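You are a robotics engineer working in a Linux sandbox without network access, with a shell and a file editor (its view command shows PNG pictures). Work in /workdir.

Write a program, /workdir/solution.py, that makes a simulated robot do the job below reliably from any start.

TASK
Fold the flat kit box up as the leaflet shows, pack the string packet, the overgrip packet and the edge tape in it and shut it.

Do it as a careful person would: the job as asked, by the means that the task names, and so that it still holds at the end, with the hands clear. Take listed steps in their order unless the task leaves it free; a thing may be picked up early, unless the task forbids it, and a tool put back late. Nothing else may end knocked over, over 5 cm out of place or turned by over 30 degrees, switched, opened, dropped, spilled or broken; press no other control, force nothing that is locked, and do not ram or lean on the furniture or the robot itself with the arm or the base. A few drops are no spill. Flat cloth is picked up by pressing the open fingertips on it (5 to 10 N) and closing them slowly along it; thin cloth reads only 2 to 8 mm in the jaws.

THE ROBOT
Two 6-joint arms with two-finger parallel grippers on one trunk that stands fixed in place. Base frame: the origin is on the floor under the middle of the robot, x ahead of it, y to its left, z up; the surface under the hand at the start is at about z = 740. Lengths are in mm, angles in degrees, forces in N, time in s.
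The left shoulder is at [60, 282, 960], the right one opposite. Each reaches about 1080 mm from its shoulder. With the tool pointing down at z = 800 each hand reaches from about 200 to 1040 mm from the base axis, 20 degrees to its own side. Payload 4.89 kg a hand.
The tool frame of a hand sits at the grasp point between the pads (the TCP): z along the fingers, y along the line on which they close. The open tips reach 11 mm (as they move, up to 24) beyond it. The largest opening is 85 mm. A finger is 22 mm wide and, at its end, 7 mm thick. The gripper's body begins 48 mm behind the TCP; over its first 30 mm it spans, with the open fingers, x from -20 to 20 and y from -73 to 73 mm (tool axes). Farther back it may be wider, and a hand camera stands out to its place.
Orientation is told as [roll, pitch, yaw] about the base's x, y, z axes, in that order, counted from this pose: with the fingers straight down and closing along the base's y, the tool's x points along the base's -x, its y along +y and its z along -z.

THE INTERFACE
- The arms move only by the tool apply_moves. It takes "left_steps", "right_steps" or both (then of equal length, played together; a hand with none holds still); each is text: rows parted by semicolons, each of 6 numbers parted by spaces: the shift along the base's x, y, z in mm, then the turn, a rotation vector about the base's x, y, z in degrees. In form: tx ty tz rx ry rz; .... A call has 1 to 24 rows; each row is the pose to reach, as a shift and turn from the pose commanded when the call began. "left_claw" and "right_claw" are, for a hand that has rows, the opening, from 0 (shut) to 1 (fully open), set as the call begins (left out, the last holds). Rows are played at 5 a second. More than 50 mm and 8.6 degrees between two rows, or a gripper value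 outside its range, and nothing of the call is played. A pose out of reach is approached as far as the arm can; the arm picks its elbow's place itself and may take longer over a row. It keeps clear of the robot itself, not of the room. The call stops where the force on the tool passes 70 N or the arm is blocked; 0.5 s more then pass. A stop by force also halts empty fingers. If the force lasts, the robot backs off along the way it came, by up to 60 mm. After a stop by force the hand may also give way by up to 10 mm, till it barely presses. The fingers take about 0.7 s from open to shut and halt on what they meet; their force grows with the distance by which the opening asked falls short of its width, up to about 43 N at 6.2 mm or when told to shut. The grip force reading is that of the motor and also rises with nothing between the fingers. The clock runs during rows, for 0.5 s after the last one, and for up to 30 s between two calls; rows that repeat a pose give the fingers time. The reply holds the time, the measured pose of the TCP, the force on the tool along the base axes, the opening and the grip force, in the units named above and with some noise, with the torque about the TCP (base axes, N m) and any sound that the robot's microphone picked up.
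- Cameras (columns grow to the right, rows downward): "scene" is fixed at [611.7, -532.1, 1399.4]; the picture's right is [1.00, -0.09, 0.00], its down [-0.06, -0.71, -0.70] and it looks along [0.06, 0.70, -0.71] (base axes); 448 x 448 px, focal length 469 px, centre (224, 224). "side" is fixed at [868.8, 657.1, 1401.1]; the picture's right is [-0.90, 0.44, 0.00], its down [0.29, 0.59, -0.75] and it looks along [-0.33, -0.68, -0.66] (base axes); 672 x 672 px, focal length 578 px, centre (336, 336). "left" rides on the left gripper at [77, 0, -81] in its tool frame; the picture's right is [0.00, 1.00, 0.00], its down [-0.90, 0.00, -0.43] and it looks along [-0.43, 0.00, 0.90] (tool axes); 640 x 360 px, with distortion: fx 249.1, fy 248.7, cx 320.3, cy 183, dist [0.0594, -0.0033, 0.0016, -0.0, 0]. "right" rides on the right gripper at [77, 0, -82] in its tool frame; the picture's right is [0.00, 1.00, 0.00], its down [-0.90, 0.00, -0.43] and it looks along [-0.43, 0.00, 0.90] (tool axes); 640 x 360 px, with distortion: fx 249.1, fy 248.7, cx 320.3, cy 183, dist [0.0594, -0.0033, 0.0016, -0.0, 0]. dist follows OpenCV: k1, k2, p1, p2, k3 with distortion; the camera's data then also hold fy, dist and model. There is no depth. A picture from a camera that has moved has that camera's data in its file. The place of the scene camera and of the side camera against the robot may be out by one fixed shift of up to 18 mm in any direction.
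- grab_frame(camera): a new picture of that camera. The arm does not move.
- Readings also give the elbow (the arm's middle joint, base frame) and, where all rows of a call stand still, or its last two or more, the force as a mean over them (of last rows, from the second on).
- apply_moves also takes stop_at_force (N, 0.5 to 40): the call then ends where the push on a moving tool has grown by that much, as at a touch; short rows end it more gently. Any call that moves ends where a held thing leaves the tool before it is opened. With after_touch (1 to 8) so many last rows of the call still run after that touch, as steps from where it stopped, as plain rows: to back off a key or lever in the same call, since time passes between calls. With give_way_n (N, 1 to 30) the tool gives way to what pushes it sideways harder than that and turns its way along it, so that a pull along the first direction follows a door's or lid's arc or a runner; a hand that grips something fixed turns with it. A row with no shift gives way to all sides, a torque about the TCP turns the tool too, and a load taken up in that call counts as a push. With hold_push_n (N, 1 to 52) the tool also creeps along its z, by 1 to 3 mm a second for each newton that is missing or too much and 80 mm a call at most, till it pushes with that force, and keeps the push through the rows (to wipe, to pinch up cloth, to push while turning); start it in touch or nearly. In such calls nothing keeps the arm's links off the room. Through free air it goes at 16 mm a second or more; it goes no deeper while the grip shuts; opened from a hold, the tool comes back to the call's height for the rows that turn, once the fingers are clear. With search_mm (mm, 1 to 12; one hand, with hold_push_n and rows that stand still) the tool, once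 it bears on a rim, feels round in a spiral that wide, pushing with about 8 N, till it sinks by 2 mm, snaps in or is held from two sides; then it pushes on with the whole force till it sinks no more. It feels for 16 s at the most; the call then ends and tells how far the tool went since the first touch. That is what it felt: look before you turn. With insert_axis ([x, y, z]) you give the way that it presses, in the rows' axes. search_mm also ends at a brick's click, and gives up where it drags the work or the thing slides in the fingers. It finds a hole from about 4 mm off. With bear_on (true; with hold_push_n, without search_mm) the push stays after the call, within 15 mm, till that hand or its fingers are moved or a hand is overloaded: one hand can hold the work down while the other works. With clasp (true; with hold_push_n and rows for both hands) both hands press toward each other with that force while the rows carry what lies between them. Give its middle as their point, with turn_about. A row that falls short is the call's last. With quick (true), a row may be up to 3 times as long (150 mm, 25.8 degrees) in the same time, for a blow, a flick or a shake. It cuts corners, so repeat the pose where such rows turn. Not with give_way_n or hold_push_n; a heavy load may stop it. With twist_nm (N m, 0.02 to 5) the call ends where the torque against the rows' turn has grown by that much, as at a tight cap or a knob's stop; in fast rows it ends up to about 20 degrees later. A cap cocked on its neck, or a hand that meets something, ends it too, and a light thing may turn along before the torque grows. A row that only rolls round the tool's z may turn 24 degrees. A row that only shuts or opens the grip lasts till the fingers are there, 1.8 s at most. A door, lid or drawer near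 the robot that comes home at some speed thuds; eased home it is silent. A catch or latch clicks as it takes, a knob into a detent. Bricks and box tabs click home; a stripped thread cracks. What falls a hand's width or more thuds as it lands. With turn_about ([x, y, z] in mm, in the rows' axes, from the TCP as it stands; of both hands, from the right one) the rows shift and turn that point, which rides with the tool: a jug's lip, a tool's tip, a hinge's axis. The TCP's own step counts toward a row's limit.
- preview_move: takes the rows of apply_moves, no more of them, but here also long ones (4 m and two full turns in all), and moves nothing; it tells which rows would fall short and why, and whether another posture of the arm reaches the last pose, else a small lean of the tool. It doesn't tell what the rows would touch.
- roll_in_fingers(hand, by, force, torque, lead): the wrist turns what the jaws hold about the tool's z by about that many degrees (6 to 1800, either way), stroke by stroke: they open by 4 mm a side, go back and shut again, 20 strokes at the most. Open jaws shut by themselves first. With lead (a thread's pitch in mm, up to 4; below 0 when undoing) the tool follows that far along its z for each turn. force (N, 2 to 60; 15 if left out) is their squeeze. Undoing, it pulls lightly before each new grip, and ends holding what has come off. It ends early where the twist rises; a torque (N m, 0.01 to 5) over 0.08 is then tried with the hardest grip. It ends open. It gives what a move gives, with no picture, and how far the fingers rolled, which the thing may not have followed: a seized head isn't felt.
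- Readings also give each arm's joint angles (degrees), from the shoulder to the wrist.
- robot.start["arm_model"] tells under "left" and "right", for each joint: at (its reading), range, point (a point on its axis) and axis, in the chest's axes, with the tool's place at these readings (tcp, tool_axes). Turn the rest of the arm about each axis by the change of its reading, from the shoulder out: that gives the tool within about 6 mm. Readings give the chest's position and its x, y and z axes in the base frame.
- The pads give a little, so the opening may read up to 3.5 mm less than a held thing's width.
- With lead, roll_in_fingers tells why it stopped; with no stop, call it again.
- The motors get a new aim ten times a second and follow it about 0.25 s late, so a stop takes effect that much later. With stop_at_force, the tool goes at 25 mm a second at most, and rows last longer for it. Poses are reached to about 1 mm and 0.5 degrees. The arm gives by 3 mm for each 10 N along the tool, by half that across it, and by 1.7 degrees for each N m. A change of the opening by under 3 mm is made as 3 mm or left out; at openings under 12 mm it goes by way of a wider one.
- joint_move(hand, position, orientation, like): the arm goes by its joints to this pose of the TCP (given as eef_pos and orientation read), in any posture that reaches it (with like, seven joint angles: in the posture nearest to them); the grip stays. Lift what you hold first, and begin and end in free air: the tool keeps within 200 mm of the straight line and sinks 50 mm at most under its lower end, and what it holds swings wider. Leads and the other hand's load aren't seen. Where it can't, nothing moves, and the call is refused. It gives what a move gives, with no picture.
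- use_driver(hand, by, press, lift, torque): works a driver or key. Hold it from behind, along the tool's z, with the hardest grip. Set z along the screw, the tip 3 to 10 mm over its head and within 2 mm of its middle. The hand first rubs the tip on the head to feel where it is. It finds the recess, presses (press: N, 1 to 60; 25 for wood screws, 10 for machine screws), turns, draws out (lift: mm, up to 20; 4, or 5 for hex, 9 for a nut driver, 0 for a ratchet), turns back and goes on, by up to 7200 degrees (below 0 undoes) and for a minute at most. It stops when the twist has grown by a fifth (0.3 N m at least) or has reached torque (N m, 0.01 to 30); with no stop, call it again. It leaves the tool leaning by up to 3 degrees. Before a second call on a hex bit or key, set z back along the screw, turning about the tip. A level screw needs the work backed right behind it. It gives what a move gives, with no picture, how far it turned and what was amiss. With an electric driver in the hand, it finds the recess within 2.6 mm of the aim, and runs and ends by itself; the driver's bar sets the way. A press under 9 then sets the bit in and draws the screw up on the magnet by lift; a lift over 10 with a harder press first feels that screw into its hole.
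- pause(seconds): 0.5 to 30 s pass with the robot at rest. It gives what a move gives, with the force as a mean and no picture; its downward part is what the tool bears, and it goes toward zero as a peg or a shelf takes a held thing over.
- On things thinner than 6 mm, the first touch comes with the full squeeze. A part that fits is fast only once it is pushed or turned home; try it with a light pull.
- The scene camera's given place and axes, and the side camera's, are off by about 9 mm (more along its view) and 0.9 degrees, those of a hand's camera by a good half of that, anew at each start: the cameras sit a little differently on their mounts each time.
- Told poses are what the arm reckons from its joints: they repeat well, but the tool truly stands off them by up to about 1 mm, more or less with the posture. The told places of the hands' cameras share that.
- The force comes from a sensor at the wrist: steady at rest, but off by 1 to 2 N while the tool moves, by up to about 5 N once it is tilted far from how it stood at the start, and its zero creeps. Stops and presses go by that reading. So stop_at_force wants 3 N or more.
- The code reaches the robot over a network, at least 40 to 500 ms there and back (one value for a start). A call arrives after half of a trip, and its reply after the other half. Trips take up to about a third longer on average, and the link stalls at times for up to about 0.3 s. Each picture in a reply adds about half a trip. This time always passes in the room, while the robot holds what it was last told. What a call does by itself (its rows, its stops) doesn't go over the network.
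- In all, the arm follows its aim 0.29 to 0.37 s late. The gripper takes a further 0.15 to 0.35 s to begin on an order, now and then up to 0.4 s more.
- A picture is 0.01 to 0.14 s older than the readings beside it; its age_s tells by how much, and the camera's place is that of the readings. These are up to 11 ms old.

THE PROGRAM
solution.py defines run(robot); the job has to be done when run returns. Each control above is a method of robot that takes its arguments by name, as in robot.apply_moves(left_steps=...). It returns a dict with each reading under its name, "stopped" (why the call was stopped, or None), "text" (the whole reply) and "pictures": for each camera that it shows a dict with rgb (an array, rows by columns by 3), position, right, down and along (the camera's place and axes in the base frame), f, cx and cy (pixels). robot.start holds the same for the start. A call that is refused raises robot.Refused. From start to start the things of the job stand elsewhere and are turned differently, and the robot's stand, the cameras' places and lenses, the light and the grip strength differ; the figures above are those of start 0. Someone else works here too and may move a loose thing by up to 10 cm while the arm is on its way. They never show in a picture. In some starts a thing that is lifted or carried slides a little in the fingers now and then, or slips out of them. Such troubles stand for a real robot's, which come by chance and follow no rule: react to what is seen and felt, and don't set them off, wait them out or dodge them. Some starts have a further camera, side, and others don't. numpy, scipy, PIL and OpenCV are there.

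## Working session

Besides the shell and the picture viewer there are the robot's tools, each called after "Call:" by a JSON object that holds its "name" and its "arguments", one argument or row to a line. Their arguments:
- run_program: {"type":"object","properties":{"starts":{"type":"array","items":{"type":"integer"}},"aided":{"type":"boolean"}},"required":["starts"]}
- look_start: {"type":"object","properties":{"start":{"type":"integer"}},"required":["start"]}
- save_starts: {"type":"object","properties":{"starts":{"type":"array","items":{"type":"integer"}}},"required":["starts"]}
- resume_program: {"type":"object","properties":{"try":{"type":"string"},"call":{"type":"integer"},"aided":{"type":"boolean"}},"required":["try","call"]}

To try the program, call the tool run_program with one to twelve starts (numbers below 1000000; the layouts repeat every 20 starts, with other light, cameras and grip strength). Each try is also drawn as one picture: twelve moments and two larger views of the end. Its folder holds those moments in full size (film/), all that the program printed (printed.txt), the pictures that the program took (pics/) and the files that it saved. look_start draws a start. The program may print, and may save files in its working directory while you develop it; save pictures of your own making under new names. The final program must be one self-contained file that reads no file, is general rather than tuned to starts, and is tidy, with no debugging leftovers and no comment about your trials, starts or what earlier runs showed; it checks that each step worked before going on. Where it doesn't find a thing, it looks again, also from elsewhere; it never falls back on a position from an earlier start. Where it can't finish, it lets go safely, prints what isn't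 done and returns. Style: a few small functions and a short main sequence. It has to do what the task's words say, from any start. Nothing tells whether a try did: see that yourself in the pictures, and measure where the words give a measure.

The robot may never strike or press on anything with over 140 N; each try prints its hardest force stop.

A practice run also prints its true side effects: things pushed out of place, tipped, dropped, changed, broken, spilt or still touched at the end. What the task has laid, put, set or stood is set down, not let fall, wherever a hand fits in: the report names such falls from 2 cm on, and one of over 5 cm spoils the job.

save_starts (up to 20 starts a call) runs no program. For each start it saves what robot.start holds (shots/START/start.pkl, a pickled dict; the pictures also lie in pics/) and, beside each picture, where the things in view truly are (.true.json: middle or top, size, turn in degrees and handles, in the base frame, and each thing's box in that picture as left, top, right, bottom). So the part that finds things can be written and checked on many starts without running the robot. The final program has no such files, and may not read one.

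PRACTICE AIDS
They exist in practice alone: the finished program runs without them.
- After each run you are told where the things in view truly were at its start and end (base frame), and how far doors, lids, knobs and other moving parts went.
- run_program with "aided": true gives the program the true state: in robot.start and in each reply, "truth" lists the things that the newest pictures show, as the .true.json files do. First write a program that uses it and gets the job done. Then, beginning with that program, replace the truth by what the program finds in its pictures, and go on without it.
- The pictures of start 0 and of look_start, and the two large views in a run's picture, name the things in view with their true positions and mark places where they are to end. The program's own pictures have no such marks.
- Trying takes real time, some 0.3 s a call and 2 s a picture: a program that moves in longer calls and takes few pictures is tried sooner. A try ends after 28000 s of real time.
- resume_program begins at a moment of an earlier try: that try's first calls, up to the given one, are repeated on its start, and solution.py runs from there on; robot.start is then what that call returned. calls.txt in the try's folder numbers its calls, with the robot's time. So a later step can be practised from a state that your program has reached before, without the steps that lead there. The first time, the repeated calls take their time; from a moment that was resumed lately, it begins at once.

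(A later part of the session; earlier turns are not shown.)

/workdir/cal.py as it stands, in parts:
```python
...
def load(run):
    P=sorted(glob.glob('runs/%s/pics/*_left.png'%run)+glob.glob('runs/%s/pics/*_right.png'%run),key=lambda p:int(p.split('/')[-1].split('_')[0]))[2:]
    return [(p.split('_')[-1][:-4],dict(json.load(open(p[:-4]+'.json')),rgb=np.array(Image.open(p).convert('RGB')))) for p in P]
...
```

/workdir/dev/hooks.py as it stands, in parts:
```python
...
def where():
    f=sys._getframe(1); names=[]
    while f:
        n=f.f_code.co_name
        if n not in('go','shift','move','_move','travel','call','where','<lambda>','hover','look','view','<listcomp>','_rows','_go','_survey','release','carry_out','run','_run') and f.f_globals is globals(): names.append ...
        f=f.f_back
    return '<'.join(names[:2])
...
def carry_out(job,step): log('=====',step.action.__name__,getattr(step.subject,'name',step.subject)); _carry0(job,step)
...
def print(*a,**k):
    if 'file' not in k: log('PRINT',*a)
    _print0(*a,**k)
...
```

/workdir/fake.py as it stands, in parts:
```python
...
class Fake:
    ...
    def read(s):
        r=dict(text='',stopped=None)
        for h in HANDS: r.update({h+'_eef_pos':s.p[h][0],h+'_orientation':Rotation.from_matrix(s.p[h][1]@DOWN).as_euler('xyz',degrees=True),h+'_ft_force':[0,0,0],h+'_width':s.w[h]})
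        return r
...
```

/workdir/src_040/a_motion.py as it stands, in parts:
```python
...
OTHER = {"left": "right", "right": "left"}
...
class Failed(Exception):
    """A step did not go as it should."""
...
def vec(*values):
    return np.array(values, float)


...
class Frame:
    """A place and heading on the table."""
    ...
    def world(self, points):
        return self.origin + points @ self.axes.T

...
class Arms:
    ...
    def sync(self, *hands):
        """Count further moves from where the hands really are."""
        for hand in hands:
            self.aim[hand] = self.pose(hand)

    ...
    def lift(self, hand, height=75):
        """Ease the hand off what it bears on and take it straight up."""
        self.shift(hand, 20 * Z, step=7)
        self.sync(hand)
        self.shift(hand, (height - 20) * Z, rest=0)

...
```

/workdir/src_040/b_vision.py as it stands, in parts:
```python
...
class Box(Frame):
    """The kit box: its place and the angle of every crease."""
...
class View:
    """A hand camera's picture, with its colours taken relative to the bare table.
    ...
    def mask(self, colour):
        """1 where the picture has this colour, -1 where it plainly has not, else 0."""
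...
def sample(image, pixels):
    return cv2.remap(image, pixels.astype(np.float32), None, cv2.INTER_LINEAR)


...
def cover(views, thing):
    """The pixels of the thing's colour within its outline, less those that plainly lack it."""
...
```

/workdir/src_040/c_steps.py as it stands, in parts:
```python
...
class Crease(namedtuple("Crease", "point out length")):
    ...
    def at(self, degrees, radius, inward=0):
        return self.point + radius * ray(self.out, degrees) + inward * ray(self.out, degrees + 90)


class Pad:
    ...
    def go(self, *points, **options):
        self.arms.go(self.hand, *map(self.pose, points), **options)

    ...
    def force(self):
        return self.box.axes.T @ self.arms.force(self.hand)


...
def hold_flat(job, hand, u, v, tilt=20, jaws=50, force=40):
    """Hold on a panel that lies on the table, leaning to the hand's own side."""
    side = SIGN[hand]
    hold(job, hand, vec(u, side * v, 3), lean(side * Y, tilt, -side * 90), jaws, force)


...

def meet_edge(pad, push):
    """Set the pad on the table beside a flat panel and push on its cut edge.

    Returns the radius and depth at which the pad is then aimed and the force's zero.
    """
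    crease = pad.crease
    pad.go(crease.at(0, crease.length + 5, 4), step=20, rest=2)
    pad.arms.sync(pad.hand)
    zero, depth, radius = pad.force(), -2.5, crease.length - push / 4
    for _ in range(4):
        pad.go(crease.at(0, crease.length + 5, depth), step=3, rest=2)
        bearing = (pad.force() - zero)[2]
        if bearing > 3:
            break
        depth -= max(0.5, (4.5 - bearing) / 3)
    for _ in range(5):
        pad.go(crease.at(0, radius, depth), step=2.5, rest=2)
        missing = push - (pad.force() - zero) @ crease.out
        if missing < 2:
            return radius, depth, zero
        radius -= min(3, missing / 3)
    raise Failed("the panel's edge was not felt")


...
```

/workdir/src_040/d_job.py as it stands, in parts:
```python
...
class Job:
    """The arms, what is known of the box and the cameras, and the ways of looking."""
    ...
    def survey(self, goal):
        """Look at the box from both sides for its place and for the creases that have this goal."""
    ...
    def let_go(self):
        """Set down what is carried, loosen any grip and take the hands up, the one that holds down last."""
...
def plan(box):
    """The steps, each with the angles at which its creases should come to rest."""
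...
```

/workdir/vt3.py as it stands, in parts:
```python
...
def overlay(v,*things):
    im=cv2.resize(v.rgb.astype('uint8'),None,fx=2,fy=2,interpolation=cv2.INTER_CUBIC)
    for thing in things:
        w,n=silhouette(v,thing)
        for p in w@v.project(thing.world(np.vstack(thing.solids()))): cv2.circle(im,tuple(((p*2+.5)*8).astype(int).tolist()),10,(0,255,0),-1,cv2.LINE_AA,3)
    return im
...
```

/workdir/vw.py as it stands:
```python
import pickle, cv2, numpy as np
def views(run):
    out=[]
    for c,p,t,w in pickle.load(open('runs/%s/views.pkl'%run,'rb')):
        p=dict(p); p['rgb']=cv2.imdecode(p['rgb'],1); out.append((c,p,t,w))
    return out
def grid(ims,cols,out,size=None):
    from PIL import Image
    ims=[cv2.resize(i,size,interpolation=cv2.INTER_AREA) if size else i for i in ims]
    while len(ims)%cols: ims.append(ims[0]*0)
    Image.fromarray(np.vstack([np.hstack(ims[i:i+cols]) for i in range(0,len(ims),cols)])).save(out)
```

View /tmp/g.png

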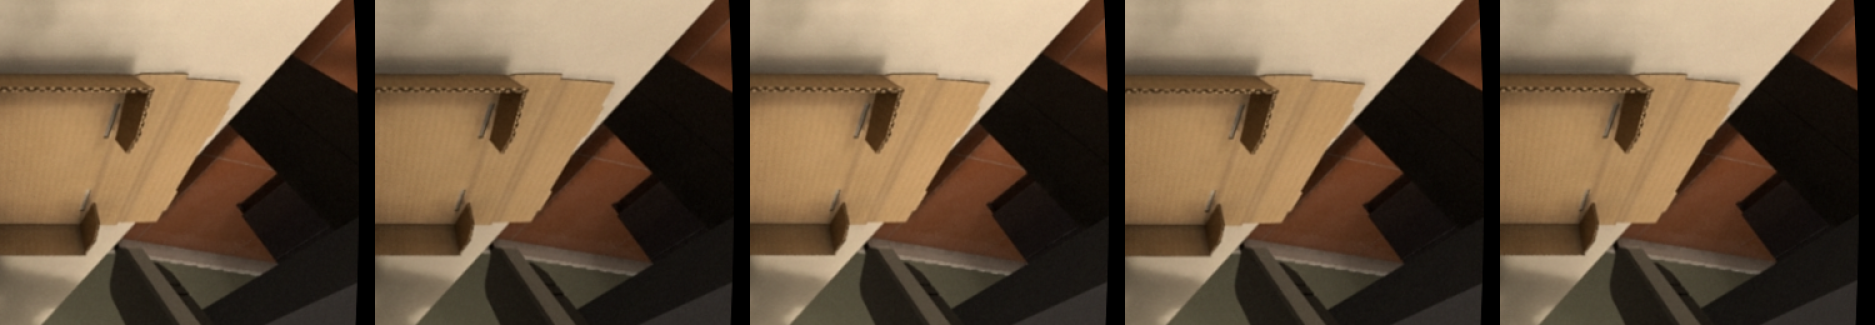

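```bash
cd /workdir && for f in runs/03[234]_*/log.txt; do echo -n "$(basename $(dirname $f)) "; awk '/===== fold_front/{p=1} /^prise/{if(p)exit} p&&/^meet_edge/' $f | tail -n +2 | tr -d '()F' | awk '{printf "u%s z%s F%s,%s | ",substr($3,2),$5,$6,$8}'; echo; done; cat > edge.py <<'E'
from vt3 import *
import json,glob
from PIL import Image
import pickle
for n in range(20):
    S=pickle.load(open('shots/%d/start.pkl'%n,'rb')); p=S['pictures']['scene']; rgb=p['rgb'].astype(float)
    T=json.load(open(glob.glob('shots/%d/pics/*scene.true.json'%n)[0])); T=T if isinstance(T,list) else T.get('things',T)
    b=[t for t in T if t['name']=='flat kit box'][0]; box=Frame(*b['centre'][:2],b['yaw']+90)
    A=np.array([p['right'],p['down'],p['along']]); out=[]
    for y in (-420,-380):
        xs=np.arange(200,600.); P=np.stack([xs,xs*0+y+box.place[1]*0,xs*0+740],1); c=(P-p['position'])@A.T; px=c[:,:2]/c[:,2:]*p['f']+[p['cx'],p['cy']]
        col=sample(rgb.astype('float32'),px[None])[0]; tab=col[:,2]>0.62*np.median(col[-60:,2]); out.append(xs[np.where(~tab)[0].max()] if (~tab).any() else -1)
    print(n,box.place.round(),'pad x %.0f'%box.world(vec(-158.5,0,0))[0],'edge',out)
E
python3 edge.py
```

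```text
032_start22 u-136.5 z3.2 F0.7,3.0 | u-135.9 z3.5 F-0.9,4.0 | u-130.2 z3.2 F-6.7,4.7 | u-129.6 z3.0 F-10.0,5.6 | u-129.2 z2.9 F-12.7,6.3 | 
032_start26 u-136.0 z3.3 F-0.2,3.9 | u-136.0 z3.3 F-0.1,3.8 | u-136.5 z3.0 F-1.5,7.0 | u-130.4 z3.2 F-9.2,6.2 | u-129.9 z3.3 F-11.9,6.5 | u-129.5 z3.1 F-14.1,6.9 | 
032_start28 u-136.0 z3.7 F-0.1,3.2 | u-129.8 z3.5 F-7.2,3.7 | u-129.1 z3.6 F-9.6,2.7 | u-128.9 z3.6 F-10.1,3.4 | u-128.1 z3.0 F-12.5,4.0 | 
032_start33 u-136.3 z3.6 F-1.0,3.5 | u-136.1 z3.5 F-1.0,6.1 | u-130.0 z3.0 F-7.7,5.0 | u-129.5 z3.0 F-10.4,5.6 | u-129.2 z3.0 F-12.4,5.8 | 
032_start34 u-136.3 z3.2 F-0.3,2.1 | u-135.6 z3.4 F-0.9,4.1 | u-129.6 z3.1 F-6.8,4.2 | u-129.1 z3.1 F-9.9,5.3 | u-128.8 z3.1 F-10.8,3.7 | u-128.0 z3.0 F-12.4,4.0 | 
032_start35 u-135.9 z3.4 F1.0,4.7 | u-130.3 z3.1 F-9.7,3.5 | u-130.0 z3.1 F-11.0,4.2 | 
033_start21 u-135.8 z3.5 F-0.5,6.3 | u-130.5 z3.4 F-7.6,6.1 | u-129.7 z3.2 F-11.7,7.5 | 
033_start23 u-136.3 z3.5 F-0.3,3.8 | u-130.5 z3.3 F-8.9,4.8 | u-130.1 z3.2 F-12.4,3.5 | 
033_start24 u-135.8 z3.4 F-0.1,5.0 | u-129.9 z3.4 F-7.2,7.1 | u-129.4 z3.3 F-11.4,7.9 | 
033_start25 u-135.5 z2.9 F-0.6,3.7 | u-129.8 z3.3 F-7.7,5.7 | u-129.3 z3.5 F-11.7,6.8 | 
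033_start27 u-136.3 z3.6 F-0.3,5.3 | u-130.3 z3.3 F-7.0,7.3 | u-130.1 z3.3 F-9.7,8.3 | u-129.8 z3.2 F-11.8,8.8 | 
033_start29 u-136.1 z3.4 F-0.1,5.4 | u-130.7 z3.1 F-5.0,5.2 | u-129.9 z3.0 F-10.2,4.4 | u-129.5 z2.9 F-11.4,4.8 | 
033_start31 u-136.1 z3.8 F-0.2,4.8 | u-130.2 z3.9 F-5.6,5.9 | u-129.5 z3.8 F-10.7,7.5 | u-129.1 z3.7 F-13.5,8.0 | 
033_start32 u-136.3 z3.4 F0.9,4.4 | u-129.6 z3.2 F-4.0,5.5 | u-129.0 z2.9 F-9.9,6.0 | u-128.7 z2.9 F-11.0,4.6 | 
033_start36 u-136.1 z3.7 F0.0,4.9 | u-130.2 z3.5 F-3.9,4.4 | u-129.4 z3.5 F-8.6,5.8 | u-129.0 z3.5 F-11.0,3.8 | 
033_start37 u-136.1 z3.4 F-1.2,5.0 | u-130.6 z3.4 F-7.1,5.9 | u-129.9 z3.3 F-12.1,7.2 | 
033_start38 u-135.8 z3.1 F0.4,4.3 | u-130.2 z3.2 F-7.4,4.2 | u-129.8 z2.9 F-10.8,4.2 | u-129.4 z2.8 F-11.8,4.5 | 
033_start39 u-136.2 z3.6 F-0.2,3.9 | u-131.3 z3.4 F-7.7,4.8 | u-130.8 z3.2 F-11.1,5.0 | 
034_start40 u-136.4 z3.5 F-0.5,3.2 | u-130.1 z3.3 F-6.5,3.9 | u-129.6 z3.0 F-10.1,3.8 | u-129.3 z2.9 F-11.0,4.5 | 
034_start42 u-135.9 z3.4 F-0.6,4.8 | u-129.7 z3.0 F-8.5,5.5 | u-129.3 z2.8 F-10.9,5.9 | u-128.9 z3.0 F-13.9,6.4 | 
034_start46 u-136.0 z3.5 F0.5,3.9 | u-130.5 z3.4 F-7.2,5.3 | u-129.8 z3.3 F-11.1,4.5 | u-129.6 z3.2 F-11.3,4.7 | 
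034_start48 u-135.8 z3.2 F-0.8,4.0 | u-129.4 z3.3 F-6.9,3.7 | u-129.0 z3.2 F-10.5,3.3 | u-128.1 z3.1 F-12.6,4.3 | 
034_start50 u-135.2 z3.8 F0.0,4.3 | u-129.8 z3.7 F-6.4,5.6 | u-129.2 z3.6 F-10.7,4.2 | 
034_start53 u-135.8 z3.8 F0.8,2.8 | u-130.3 z3.5 F-7.4,4.3 | u-129.8 z3.3 F-11.1,5.0 | 
034_start54 u-136.4 z3.8 F0.1,3.9 | u-129.9 z3.5 F-6.4,5.3 | u-129.6 z3.3 F-10.2,6.8 | u-129.1 z3.2 F-13.1,7.0 | 
034_start55 u-135.5 z3.5 F-0.4,4.5 | u-129.9 z3.2 F-7.1,4.0 | u-128.8 z3.1 F-10.3,3.8 | u-128.4 z3.0 F-11.9,4.1 | 
0 [560. 107.  -9.] pad x 403 edge [np.float64(599.0), np.float64(599.0)]
1 [503.   5. -14.] pad x 349 edge [np.float64(343.0), np.float64(342.0)]
2 [549.  42. -11.] pad x 393 edge [np.float64(599.0), np.float64(599.0)]
3 [561.  51.  20.] pad x 412 edge [np.float64(504.0), np.float64(581.0)]
4 [487.  47. -29.] pad x 348 edge [np.float64(286.0), np.float64(286.0)]
5 [592.   7.  14.] pad x 438 edge [np.float64(475.0), np.float64(492.0)]
6 [579. -44.  34.] pad x 448 edge [np.float64(449.0), np.float64(394.0)]
7 [460.  48. -19.] pad x 310 edge [np.float64(483.0), np.float64(401.0)]
8 [584.  48. -32.] pad x 450 edge [np.float64(599.0), np.float64(447.0)]
9 [551. -51.   4.] pad x 393 edge [np.float64(339.0), np.float64(339.0)]
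10 [470. -58. -26.] pad x 328 edge [np.float64(280.0), np.float64(464.0)]
11 [608. 103.  -5.] pad x 450 edge [np.float64(599.0), np.float64(451.0)]
12 [488. -50.   0.] pad x 330 edge [np.float64(271.0), np.float64(272.0)]
13 [635.  53.   0.] pad x 476 edge [np.float64(599.0), np.float64(564.0)]
14 [485.  -4.  -2.] pad x 327 edge [np.float64(312.0), np.float64(312.0)]
15 [451. -58. -11.] pad x 295 edge [np.float64(331.0), np.float64(296.0)]
16 [ 593. -102.    6.] pad x 435 edge [np.float64(423.0), np.float64(598.0)]
17 [555.  56. -19.] pad x 405 edge [np.float64(375.0), np.float64(375.0)]
18 [536. -53. -14.] pad x 382 edge [np.float64(349.0), np.float64(348.0)]
19 [549.  -3.  27.] pad x 408 edge [np.float64(319.0), np.float64(319.0)]
```

```bash
cd /workdir && python3 - <<'E'
s=open('src/c_steps.py').read()
s=s.replace('''def meet_edge(pad, push):''','''def slide_blank(arms, box, holder, by):
    """Ease the push of the hand that holds the blank down and take the blank along under it."""
    push = dict(hold_push_n=12, insert_axis=[0, 0, -1])
    for shift in (0 * X, by):
        arms.sync(holder)
        arms.shift(holder, shift, step=3, rest=5, **push)
    box.place[:2] += by[:2]


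def meet_edge(pad, push):''')
s=s.replace('''    for _ in range(4):
        pad.go(crease.at(0, crease.length + 5, depth), step=3, rest=2)
        bearing = (pad.force() - zero)[2]
        if bearing > 3:
            break
        depth -= max(0.5, (4.5 - bearing) / 3)
''','''    while depth > -5:
        pad.go(crease.at(0, crease.length + 5, depth), step=3, rest=2)
        bearing = (pad.force() - zero)[2]
        if bearing > 3:
            break
        depth -= max(0.5, (4.5 - bearing) / 3)
    else:
        pad.arms.lift(pad.hand)
        slide_blank(pad.arms, pad.box, OTHER[pad.hand], 20 * X)
        raise Failed("the panel reached over the table's edge")
''')
open('src/c_steps.py','w').write(s)
E
cat > dev/r5.py <<'E'
def _run(robot):
    job=Job(robot); job.mounts={'left': vec(0.753, -1.018, 7.572, 0.19, -0.583, 0.196), 'right': vec(-2.168, 5.002, 4.946, -0.513, -0.157, 0.244)}
    job.box=Box(591.07, 6.19, 13.96); steps=plan(job.box)
    for s in steps[:4]: job.box.angles.update(s.goal)
    job.survey(steps[3].goal)
    hold_flat(job,'left',48,10,tilt=17,jaws=32,force=45); slide_blank(job.arms,job.box,'left',-4*X); job.let_go(); job.survey({})
    with suppress(Failed):
        carry_out(job,steps[4]); carry_out(job,steps[5]); carry_out(job,steps[5])
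E
./mk3 dev/hooks.py dev/r5.py; for f in runs/03[234]_*/log.txt; do awk '/^meet_edge/{if(!p){p=1;n=0;u=$3;v=$4;next} a=substr($3,3)-substr(u,3); b=$4-v; if(a*a+b*b<6)n++} /^prise/{if(p)printf "%d",n; p=0}' $f; echo -n " "; done
```

```text
112113 113131 311111 112122 122113 211213 111213 111121 111112 211213 111113 121323 111131 311112 311121 221322 211211 111122 311113 111113 121211 331222 111112 121112 121112 211113 
```

Call:
{"name": "resume_program", "arguments": {
  "try": "040_start65",
  "call": 104,
  "aided": true
}}

```text
start 65: the program ran to its end; ended at 719 s after 230 calls; force stops 0; side effects: none; picture: runs/042_start65/film.png
truly, at the start (base frame, mm): flat kit box middle [592.0, 7.0, 741.0], turned -76.0 degrees; string packet middle [650.0, 298.0, 748.0], turned -78.0 degrees; flat kit box inside top [594.0, 7.0, 743.0], turned -76.0 degrees; overgrip packet middle [587.0, -254.0, 749.0], turned -86.0 degrees; edge tape middle [732.0, -263.0, 749.0], turned -96.0 degrees; flat kit box right front ear middle [530.0, -130.0, 741.0], turned to -0.0 degrees (shut 90.0, open 0.0); flat kit box right side middle [620.0, -108.0, 741.0], turned to 0.0 degrees (shut 90.0, open 0.0); flat kit box left side middle [564.0, 121.0, 741.0], turned to 0.0 degrees (shut 90.0, open 0.0); flat kit box left front ear middle [474.0, 99.0, 741.0], turned to -0.0 degrees (shut 90.0, open 0.0); flat kit box left back ear middle [652.0, 143.0, 741.0], turned to 0.0 degrees (shut 90.0, open 0.0); flat kit box right back ear middle [707.0, -86.0, 741.0], turned to 0.0 degrees (shut 90.0, open 0.0); flat kit box front wall middle [504.0, -15.0, 741.0], turned to -0.0 degrees (shut 90.0, open 0.0); flat kit box wall top middle [480.0, -21.0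, 741.0], turned to -0.0 degrees (shut 90.0, open 0.0); flat kit box inner wall middle [456.0, -27.0, 741.0], turned to -0.0 degrees (shut 90.0, open 0.0); flat kit box left lid wing middle [740.0, 154.0, 741.0], turned to 0.0 degrees (shut 90.0, open 0.0); flat kit box back wall middle [680.0, 28.0, 741.0], turned to -0.0 degrees (shut 90.0, open 0.0)
truly, at the end (base frame, mm): flat kit box middle [602.0, 51.0, 742.0], turned -83.0 degrees; string packet middle [650.0, 298.0, 748.0], turned -78.0 degrees; flat kit box inside top [603.0, 51.0, 743.0], turned -83.0 degrees; overgrip packet middle [587.0, -254.0, 749.0], turned -86.0 degrees; edge tape middle [732.0, -263.0, 749.0], turned -96.0 degrees; flat kit box left back ear middle [658.0, 135.0, 767.0], turned to 89.0 degrees (shut 90.0, open 0.0); flat kit box right back ear middle [677.0, -18.0, 768.0], turned to 89.4 degrees (shut 90.0, open 0.0); flat kit box left side middle [589.0, 150.0, 763.0], turned to 78.9 degrees (shut 90.0, open 0.0); flat kit box right side middle [615.0, -50.0, 763.0], turned to 77.1 degrees (shut 90.0, open 0.0); flat kit box left front ear middle [526.0, 116.0, 768.0], turned to 86.7 degrees (shut 90.0, open 0.0); flat kit box right front ear middle [546.0, -32.0, 768.0], turned to 89.2 degrees (shut 90.0, open 0.0); flat kit box back wall middle [692.0, 62.0, 742.0], turned to -0.0 degrees (shut 90.0, open 0.0); flat kit box right lid wing middle [793.0, -34.0, 742.0], turned to 0.0 degrees (shut 90.0, open 0.0); flat kit box left lid wing middle [766.0, 180.0, 742.0], turned to 0.0 degrees (shut 90.0, open 0.0); flat kit box lid middle [777.0, 73.0, 741.0], turned to 0.0 degrees (shut 90.0, open 0.0); flat kit box front wall middle [512.0, 39.0, 742.0], turned to 0.1 degrees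 (shut 90.0, open 0.0)
truly, parts that move: flat kit box right front ear turns from 90 (shut) to 0 (open) degrees: -0 at the start, -0 to 90.4 on the way, 89.2 at the end; flat kit box right side turns from 90 (shut) to 0 (open) degrees: 0 at the start, 0 to 78.7 on the way, 77.1 at the end; flat kit box left side turns from 90 (shut) to 0 (open) degrees: 0 at the start, 0 to 92.2 on the way, 78.9 at the end; flat kit box left front ear turns from 90 (shut) to 0 (open) degrees: -0 at the start, -0 to 89 on the way, 86.7 at the end; flat kit box left back ear turns from 90 (shut) to 0 (open) degrees: 0 at the start, 0 to 89.5 on the way, 89 at the end; flat kit box right back ear turns from 90 (shut) to 0 (open) degrees: 0 at the start, 0 to 89.9 on the way, 89.4 at the end; flat kit box front wall turns from 90 (shut) to 0 (open) degrees: -0 at the start, -0 to 0.2 on the way, 0.1 at the end; flat kit box wall top turns from 90 (shut) to 0 (open) degrees: -0 at the start, -0 to -0 on the way, -0 at the end
Trouble with 'roll the front wall and lock its tabs': the panel reached over the table's edge
Trouble with 'roll the front wall and lock its tabs': the panel reached over the table's edge
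```

```bash
cd /workdir && grep -v "^survey\|^lift\|^touch" runs/042_start65/log.txt | head -64 | cut -c1-150; grep "SURVEY\|PRINT" runs/042_start65/log.txt | cut -c1-150
```

```text
SURVEY t247 [591.9   6.   13.9] err [-1.1  0.3] 0.0 m 0.83 RFE=91/89 RBE=97/90
hold<hold_flat t251 l(47.7 9.6 68.0) F(-0.5 1.7 0.5) w32 | 
hold<hold_flat t253 l(48.8 10.1 11.3) F(-0.0 1.6 0.6) w32 | 
hold<hold_flat t257 l(49.5 9.9 4.9) F(-5.8 5.2 45.0) w34 | 
hold<hold_flat t259 l(49.1 9.9 4.9) F(-4.1 3.3 44.7) w34 | 
slide_blank t261 l(48.7 10.0 5.6) F(1.4 -1.7 10.3) w32 | 
slide_blank t264 l(45.3 11.1 5.2) F(2.6 0.4 12.9) w32 | box(591.0 7.0 13.5)
let_go t267 l(49.2 10.8 7.5) F(-0.5 1.2 -0.3) w42 | 
SURVEY t273 [588.8   6.7  13.9] err [-1.2 -0. ] 0.3 m 0.82 
===== fold_front right
hold<hold_flat t276 l(48.2 9.7 68.1) F(-0.5 1.7 -0.3) w32 | 
hold<hold_flat t279 l(47.3 10.2 11.6) F(-0.4 1.0 0.6) w32 | 
hold<hold_flat t283 l(48.4 9.9 4.9) F(-9.7 6.3 44.7) w34 | 
hold<hold_flat t285 l(48.2 9.9 5.1) F(-5.3 3.0 45.0) w34 | 
raise_front<fold_front t287 r(-160.9 -60.0 123.3) F(0.2 -0.9 -0.3) w85 | 
raise_front<fold_front t290 r(-136.1 -0.2 74.6) F(-0.0 -0.2 -0.2) w55 | 
meet_edge<prise t292 r(-136.1 -0.3 8.2) F(0.2 -0.0 -0.1) w55 | 
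meet_edge<prise t294 r(-136.2 0.5 1.9) F(0.0 -0.3 -0.1) w55 | 
meet_edge<prise t296 r(-135.6 -0.2 0.7) F(-0.1 -0.4 0.6) w55 | 
slide_blank<meet_edge t304 l(47.7 10.4 5.7) F(-3.0 4.4 11.5) w32 | 
slide_blank<meet_edge t304 l(47.7 10.4 5.7) F(-3.0 4.4 11.5) w32 | 
slide_blank<meet_edge t307 l(66.1 4.6 5.6) F(-4.1 3.7 11.7) w33 | box(603.0 5.0 13.3)
PRINT Trouble with 'roll the front wall and lock its tabs': the panel reached over the table's edge
let_go t309 r(-155.8 5.1 77.0) F(0.2 -0.0 -1.2) w65 | 
let_go t316 l(46.3 9.9 7.3) F(-0.4 1.6 -0.3) w43 | 
SURVEY t323 [603.3   5.   13.5] err [-0.7  0.1] 0.2 m 0.79 FW=-2/0 WT=5/-0 IW=75/-0 LS=81/79 RS=76/79
hold<hold_flat t327 l(47.4 9.9 68.1) F(-0.5 0.5 0.3) w32 | 
hold<hold_flat t330 l(48.5 10.2 11.4) F(-0.8 0.9 0.1) w32 | 
hold<hold_flat t334 l(49.1 10.2 5.1) F(-6.6 5.2 44.5) w33 | 
hold<hold_flat t336 l(48.9 10.3 5.1) F(-5.9 2.5 45.8) w33 | 
raise_front<fold_front t339 r(-159.7 -60.3 123.1) F(-0.1 0.2 -0.6) w85 | 
raise_front<fold_front t341 r(-177.9 -10.0 82.5) F(0.5 -1.7 -0.1) w85 | 
raise_front<fold_front t343 r(-172.9 -9.6 35.4) F(0.2 -1.0 0.0) w0 | 
raise_front<fold_front t351 r(-63.5 -10.3 61.7) F(0.3 -0.9 -0.2) w0 | 
raise_front<fold_front t353 r(-137.3 -9.8 74.6) F(0.6 -1.0 -0.4) w0 | box(605.0 5.0 13.3)
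roll_front<fold_front t355 r(-108.3 -51.6 89.6) F(0.2 -0.9 -0.4) w48 | 
roll_front<fold_front t357 r(-108.0 -52.7 59.3) F(0.7 -0.9 -0.2) w48 | 
roll_front<fold_front t361 r(-62.9 -52.0 41.8) F(-0.4 -0.8 0.2) w48 | 
roll_front<fold_front t362 r(-63.7 -52.2 38.0) F(0.3 -0.9 0.3) w43 | 
roll_front<fold_front t364 r(-61.8 -52.4 31.9) F(0.0 -0.7 0.2) w38 | 
roll_front<fold_front t366 r(-61.6 -52.6 25.7) F(-0.5 -0.7 -0.2) w31 | 
roll_front<fold_front t368 r(-62.6 -52.0 22.4) F(0.3 -1.1 0.3) w25 | 
roll_front<fold_front t370 r(-63.8 -52.4 19.8) F(-0.6 -0.2 -0.7) w19 | 
roll_front<fold_front t372 r(-65.5 -52.0 18.6) F(-0.2 -0.5 -0.5) w14 | 
roll_front<fold_front t374 r(-65.1 -52.1 14.1) F(-0.1 0.1 -0.3) w11 | 
seat_tabs<fold_front t382 l(-64.3 62.2 85.2) F(0.2 0.9 -0.5) w0 | 
seat_tabs<fold_front t385 l(-63.6 61.4 42.9) F(-0.9 0.2 1.2) w0 | LS=87 box(601.0 11.0 12.1)
seat_tabs<fold_front t387 r(-66.4 -52.7 14.6) F(0.1 -0.1 0.0) w7 | 
seat_tabs<fold_front t389 l(-63.6 61.4 38.3) F(0.6 0.6 3.2) w0 r(-66.3 -52.5 12.8) F(0.3 -0.7 0.3) w7 | LS=92 box(600.0 16.0 12.1)
seat_tabs<fold_front t391 l(-63.4 61.5 37.4) F(-0.5 1.4 9.2) w0 r(-66.5 -52.7 10.6) F(0.2 -0.7 -0.2) w7 | 
seat_tabs<fold_front t393 l(-63.3 61.4 37.1) F(-2.0 -0.3 17.1) w0 r(-66.6 -52.5 8.7) F(-0.5 -0.3 0.1) w7 | 
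seat_tabs<fold_front t394 l(-63.3 61.4 37.0) F(-2.7 0.1 21.8) w0 r(-67.0 -52.3 8.1) F(-0.1 -0.6 0.1) w7 | 
seat_tabs<fold_front t396 l(-63.1 61.3 36.9) F(-4.3 1.2 29.0) w0 r(-66.8 -52.2 6.7) F(-0.1 0.3 -0.4) w7 | 
seat_tabs<fold_front t398 l(-63.5 61.2 37.0) F(-7.3 3.1 34.9) w0 | 
fold_front t403 r(-66.7 -52.2 7.0) F(-0.1 0.0 -0.5) w25 | 
fold_front t405 r(-66.6 -52.1 77.2) F(-0.3 -0.3 -0.9) w25 | 
SURVEY t409 [598.4  16.1  12.2] err [-0.8 -0.7] 0.1 m 0.79 FW=-2/0 WT=5/-0 IW=74/-0 LS=83/79 RS=76/78
hold<hold_flat t413 l(47.8 10.1 68.4) F(-1.1 1.5 0.5) w32 | 
hold<hold_flat t416 l(48.0 10.1 11.2) F(-0.4 1.9 0.1) w32 | 
hold<hold_flat t420 l(48.8 9.8 5.0) F(-10.4 5.9 44.7) w34 | 
hold<hold_flat t422 l(48.5 9.9 5.1) F(-6.9 1.7 45.2) w33 | 
raise_front<fold_front t425 r(-160.1 -59.9 123.3) F(0.2 -0.2 -0.2) w85 | 
raise_front<fold_front t427 r(-178.4 -9.9 82.7) F(0.6 -1.2 0.0) w85 | 
raise_front<fold_front t429 r(-173.1 -10.6 35.5) F(0.3 -0.5 -0.1) w0 | 
SURVEY t247 [591.9   6.   13.9] err [-1.1  0.3] 0.0 m 0.83 RFE=91/89 RBE=97/90
SURVEY t273 [588.8   6.7  13.9] err [-1.2 -0. ] 0.3 m 0.82 
PRINT Trouble with 'roll the front wall and lock its tabs': the panel reached over the table's edge
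SURVEY t323 [603.3   5.   13.5] err [-0.7  0.1] 0.2 m 0.79 FW=-2/0 WT=5/-0 IW=75/-0 LS=81/79 RS=76/79
SURVEY t409 [598.4  16.1  12.2] err [-0.8 -0.7] 0.1 m 0.79 FW=-2/0 WT=5/-0 IW=74/-0 LS=83/79 RS=76/78
SURVEY t495 [594.1  27.4  10.5] err [-1.  -0.5] 0.2 m 0.82 FW=-2/0 WT=7/-0 IW=-3/-0 LS=82/79 RS=76/78
PRINT Trouble with 'roll the front wall and lock its tabs': the panel reached over the table's edge
SURVEY t544 [606.8  27.3  10.2] err [-1.4 -0.5] 0.4 m 0.80 FW=-1/0 WT=10/-0 IW=72/-0 LS=82/79 RS=74/78
SURVEY t631 [603.5  39.1   9. ] err [-0.6 -0.8] 0.3 m 0.79 FW=-1/0 WT=9/-0 IW=71/-0 LS=81/79 RS=75/77
SURVEY t718 [600.9  50.1   7.6] err [-1.2 -0.7] 0.2 m 0.87 FW=-2/0 WT=8/-0 IW=-5/-0 LS=82/79 RS=74/77
```

```bash
cd /workdir && cat > vt9.py <<'E'
from vt3 import *
V=views('042_start65'); M={'left': vec(0.753, -1.018, 7.572, 0.19, -0.583, 0.196), 'right': vec(-2.168, 5.002, 4.946, -0.513, -0.157, 0.244)}
idx=[i for i,v in enumerate(V) if 'survey' in v[3] and v[0]=='left']
i=idx[2]; vs=[View(p,M[c]) for c,p,_,_ in V[i:i+2]]; box=Box(603.3,5,13.5); st=plan(box)
for s in st[:4]: box.angles.update(s.goal)
goal=st[4].goal
for sh in np.linspace(0,1,11):
    box.angles.update({k:sh*a for k,a in goal.items()}); print(round(sh,1),cover(vs,box))
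box.angles.update({'left side':80,'right side':78,'front wall':0,'wall top':0})
for a in range(0,100,12): box.angles['inner wall']=a; print('IW',a,cover(vs,box))
box.angles['inner wall']=0
grid([overlay(vs[0],box),overlay(vs[1],box)]+[cv2.resize(np.uint8(np.dstack([(v.mask(box.colour)+1)*120]*3)),None,fx=2,fy=2) for v in vs],2,'/tmp/g.png',(800,450))
E
python3 vt9.py
```

```text
0.0 76972.0
0.1 76431.0
0.2 77552.0
0.3 79137.0
0.4 82091.0
0.5 80885.0
0.6 82596.0
0.7 84120.0
0.8 84079.0
0.9 83210.0
1.0 82005.0
IW 0 93847.0
IW 12 93219.0
IW 24 92629.0
IW 36 92305.0
IW 48 92180.0
IW 60 92153.0
IW 72 92357.0
IW 84 92565.0
IW 96 91232.0
```

View /tmp/g.png

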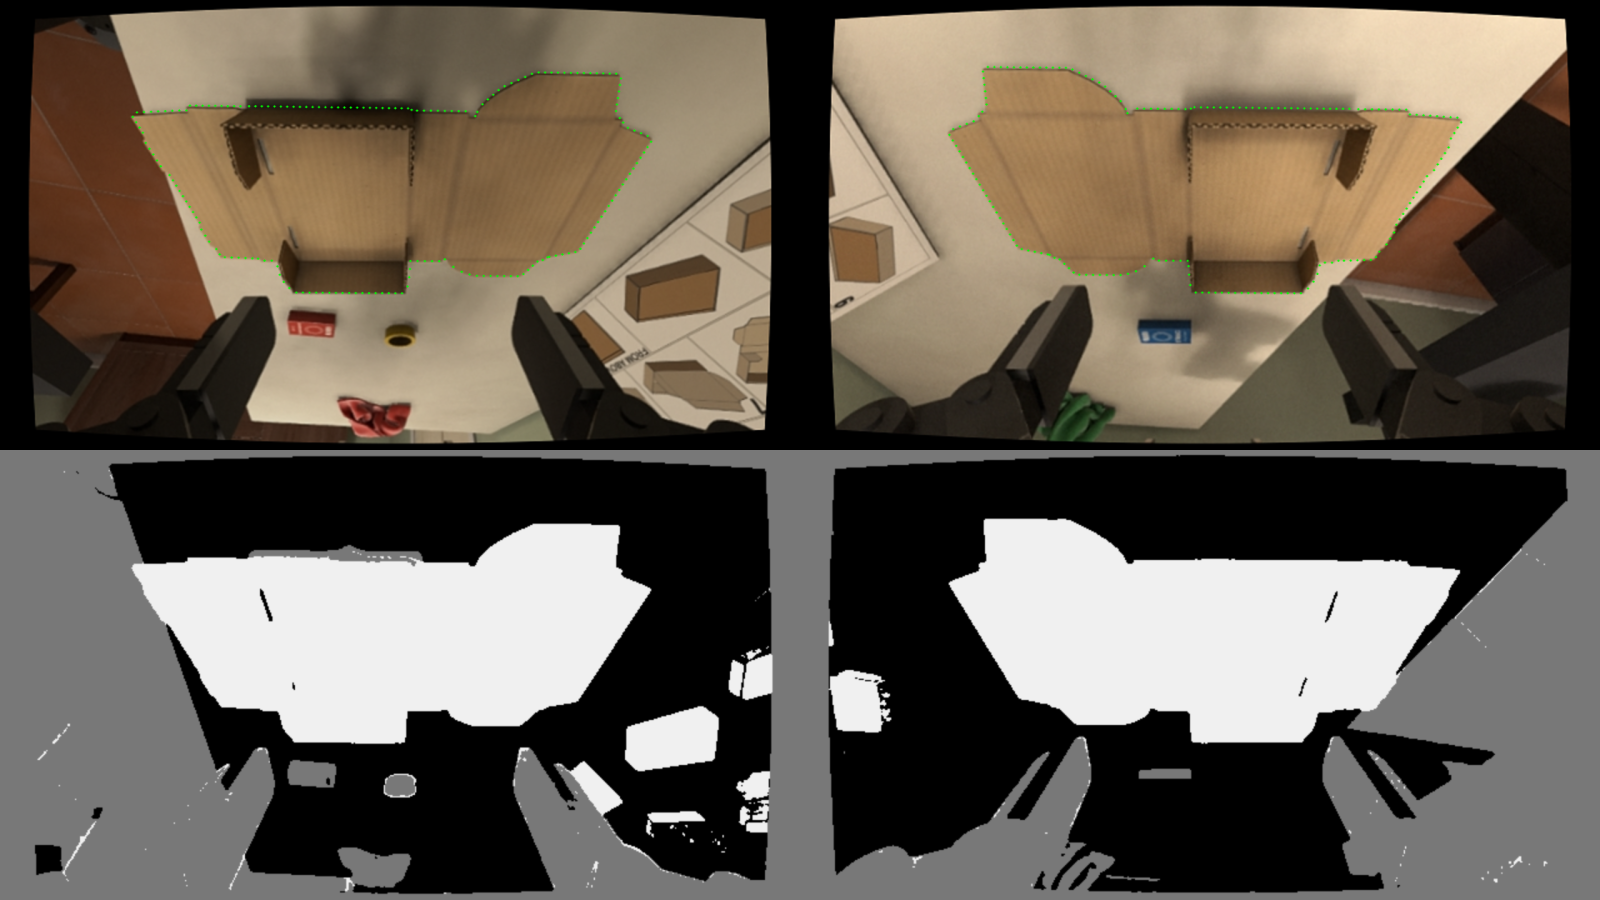

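```bash
cd /workdir && ls && diff -r src src_040; cat mk3; wc -l src/*.py
```

```text
cal.py
chk.py
crop
dev
dev_029
edge.py
ends.py
fake.py
hand.py
kin.py
lg
mk
mk2
mk3
pics
runs
sec
shots
solution.py
src
src_034
src_040
start0
tools.py
vt.py
vt2.py
vt3.py
vt4.py
vt5.py
vt6.py
vt7.py
vt8.py
vt9.py
vw.py
diff -r src/c_steps.py src_040/c_steps.py
56,64d55
< def slide_blank(arms, box, holder, by):
<     """Ease the push of the hand that holds the blank down and take the blank along under it."""
<     push = dict(hold_push_n=12, insert_axis=[0, 0, -1])
<     for shift in (0 * X, by):
<         arms.sync(holder)
<         arms.shift(holder, shift, step=3, rest=5, **push)
<     box.place[:2] += by[:2]
< 
< 
74c65
<     while depth > -5:
---
>     for _ in range(4):
80,83d70
<     else:
<         pad.arms.lift(pad.hand)
<         slide_blank(pad.arms, pad.box, OTHER[pad.hand], 20 * X)
<         raise Failed("the panel reached over the table's edge")
#!/bin/bash
cd /workdir; ./mk2 src/a_motion.py src/b_vision.py src/c_steps.py src/d_job.py "$@"
  197 src/a_motion.py
  310 src/b_vision.py
  337 src/c_steps.py
  294 src/d_job.py
 1138 total
```

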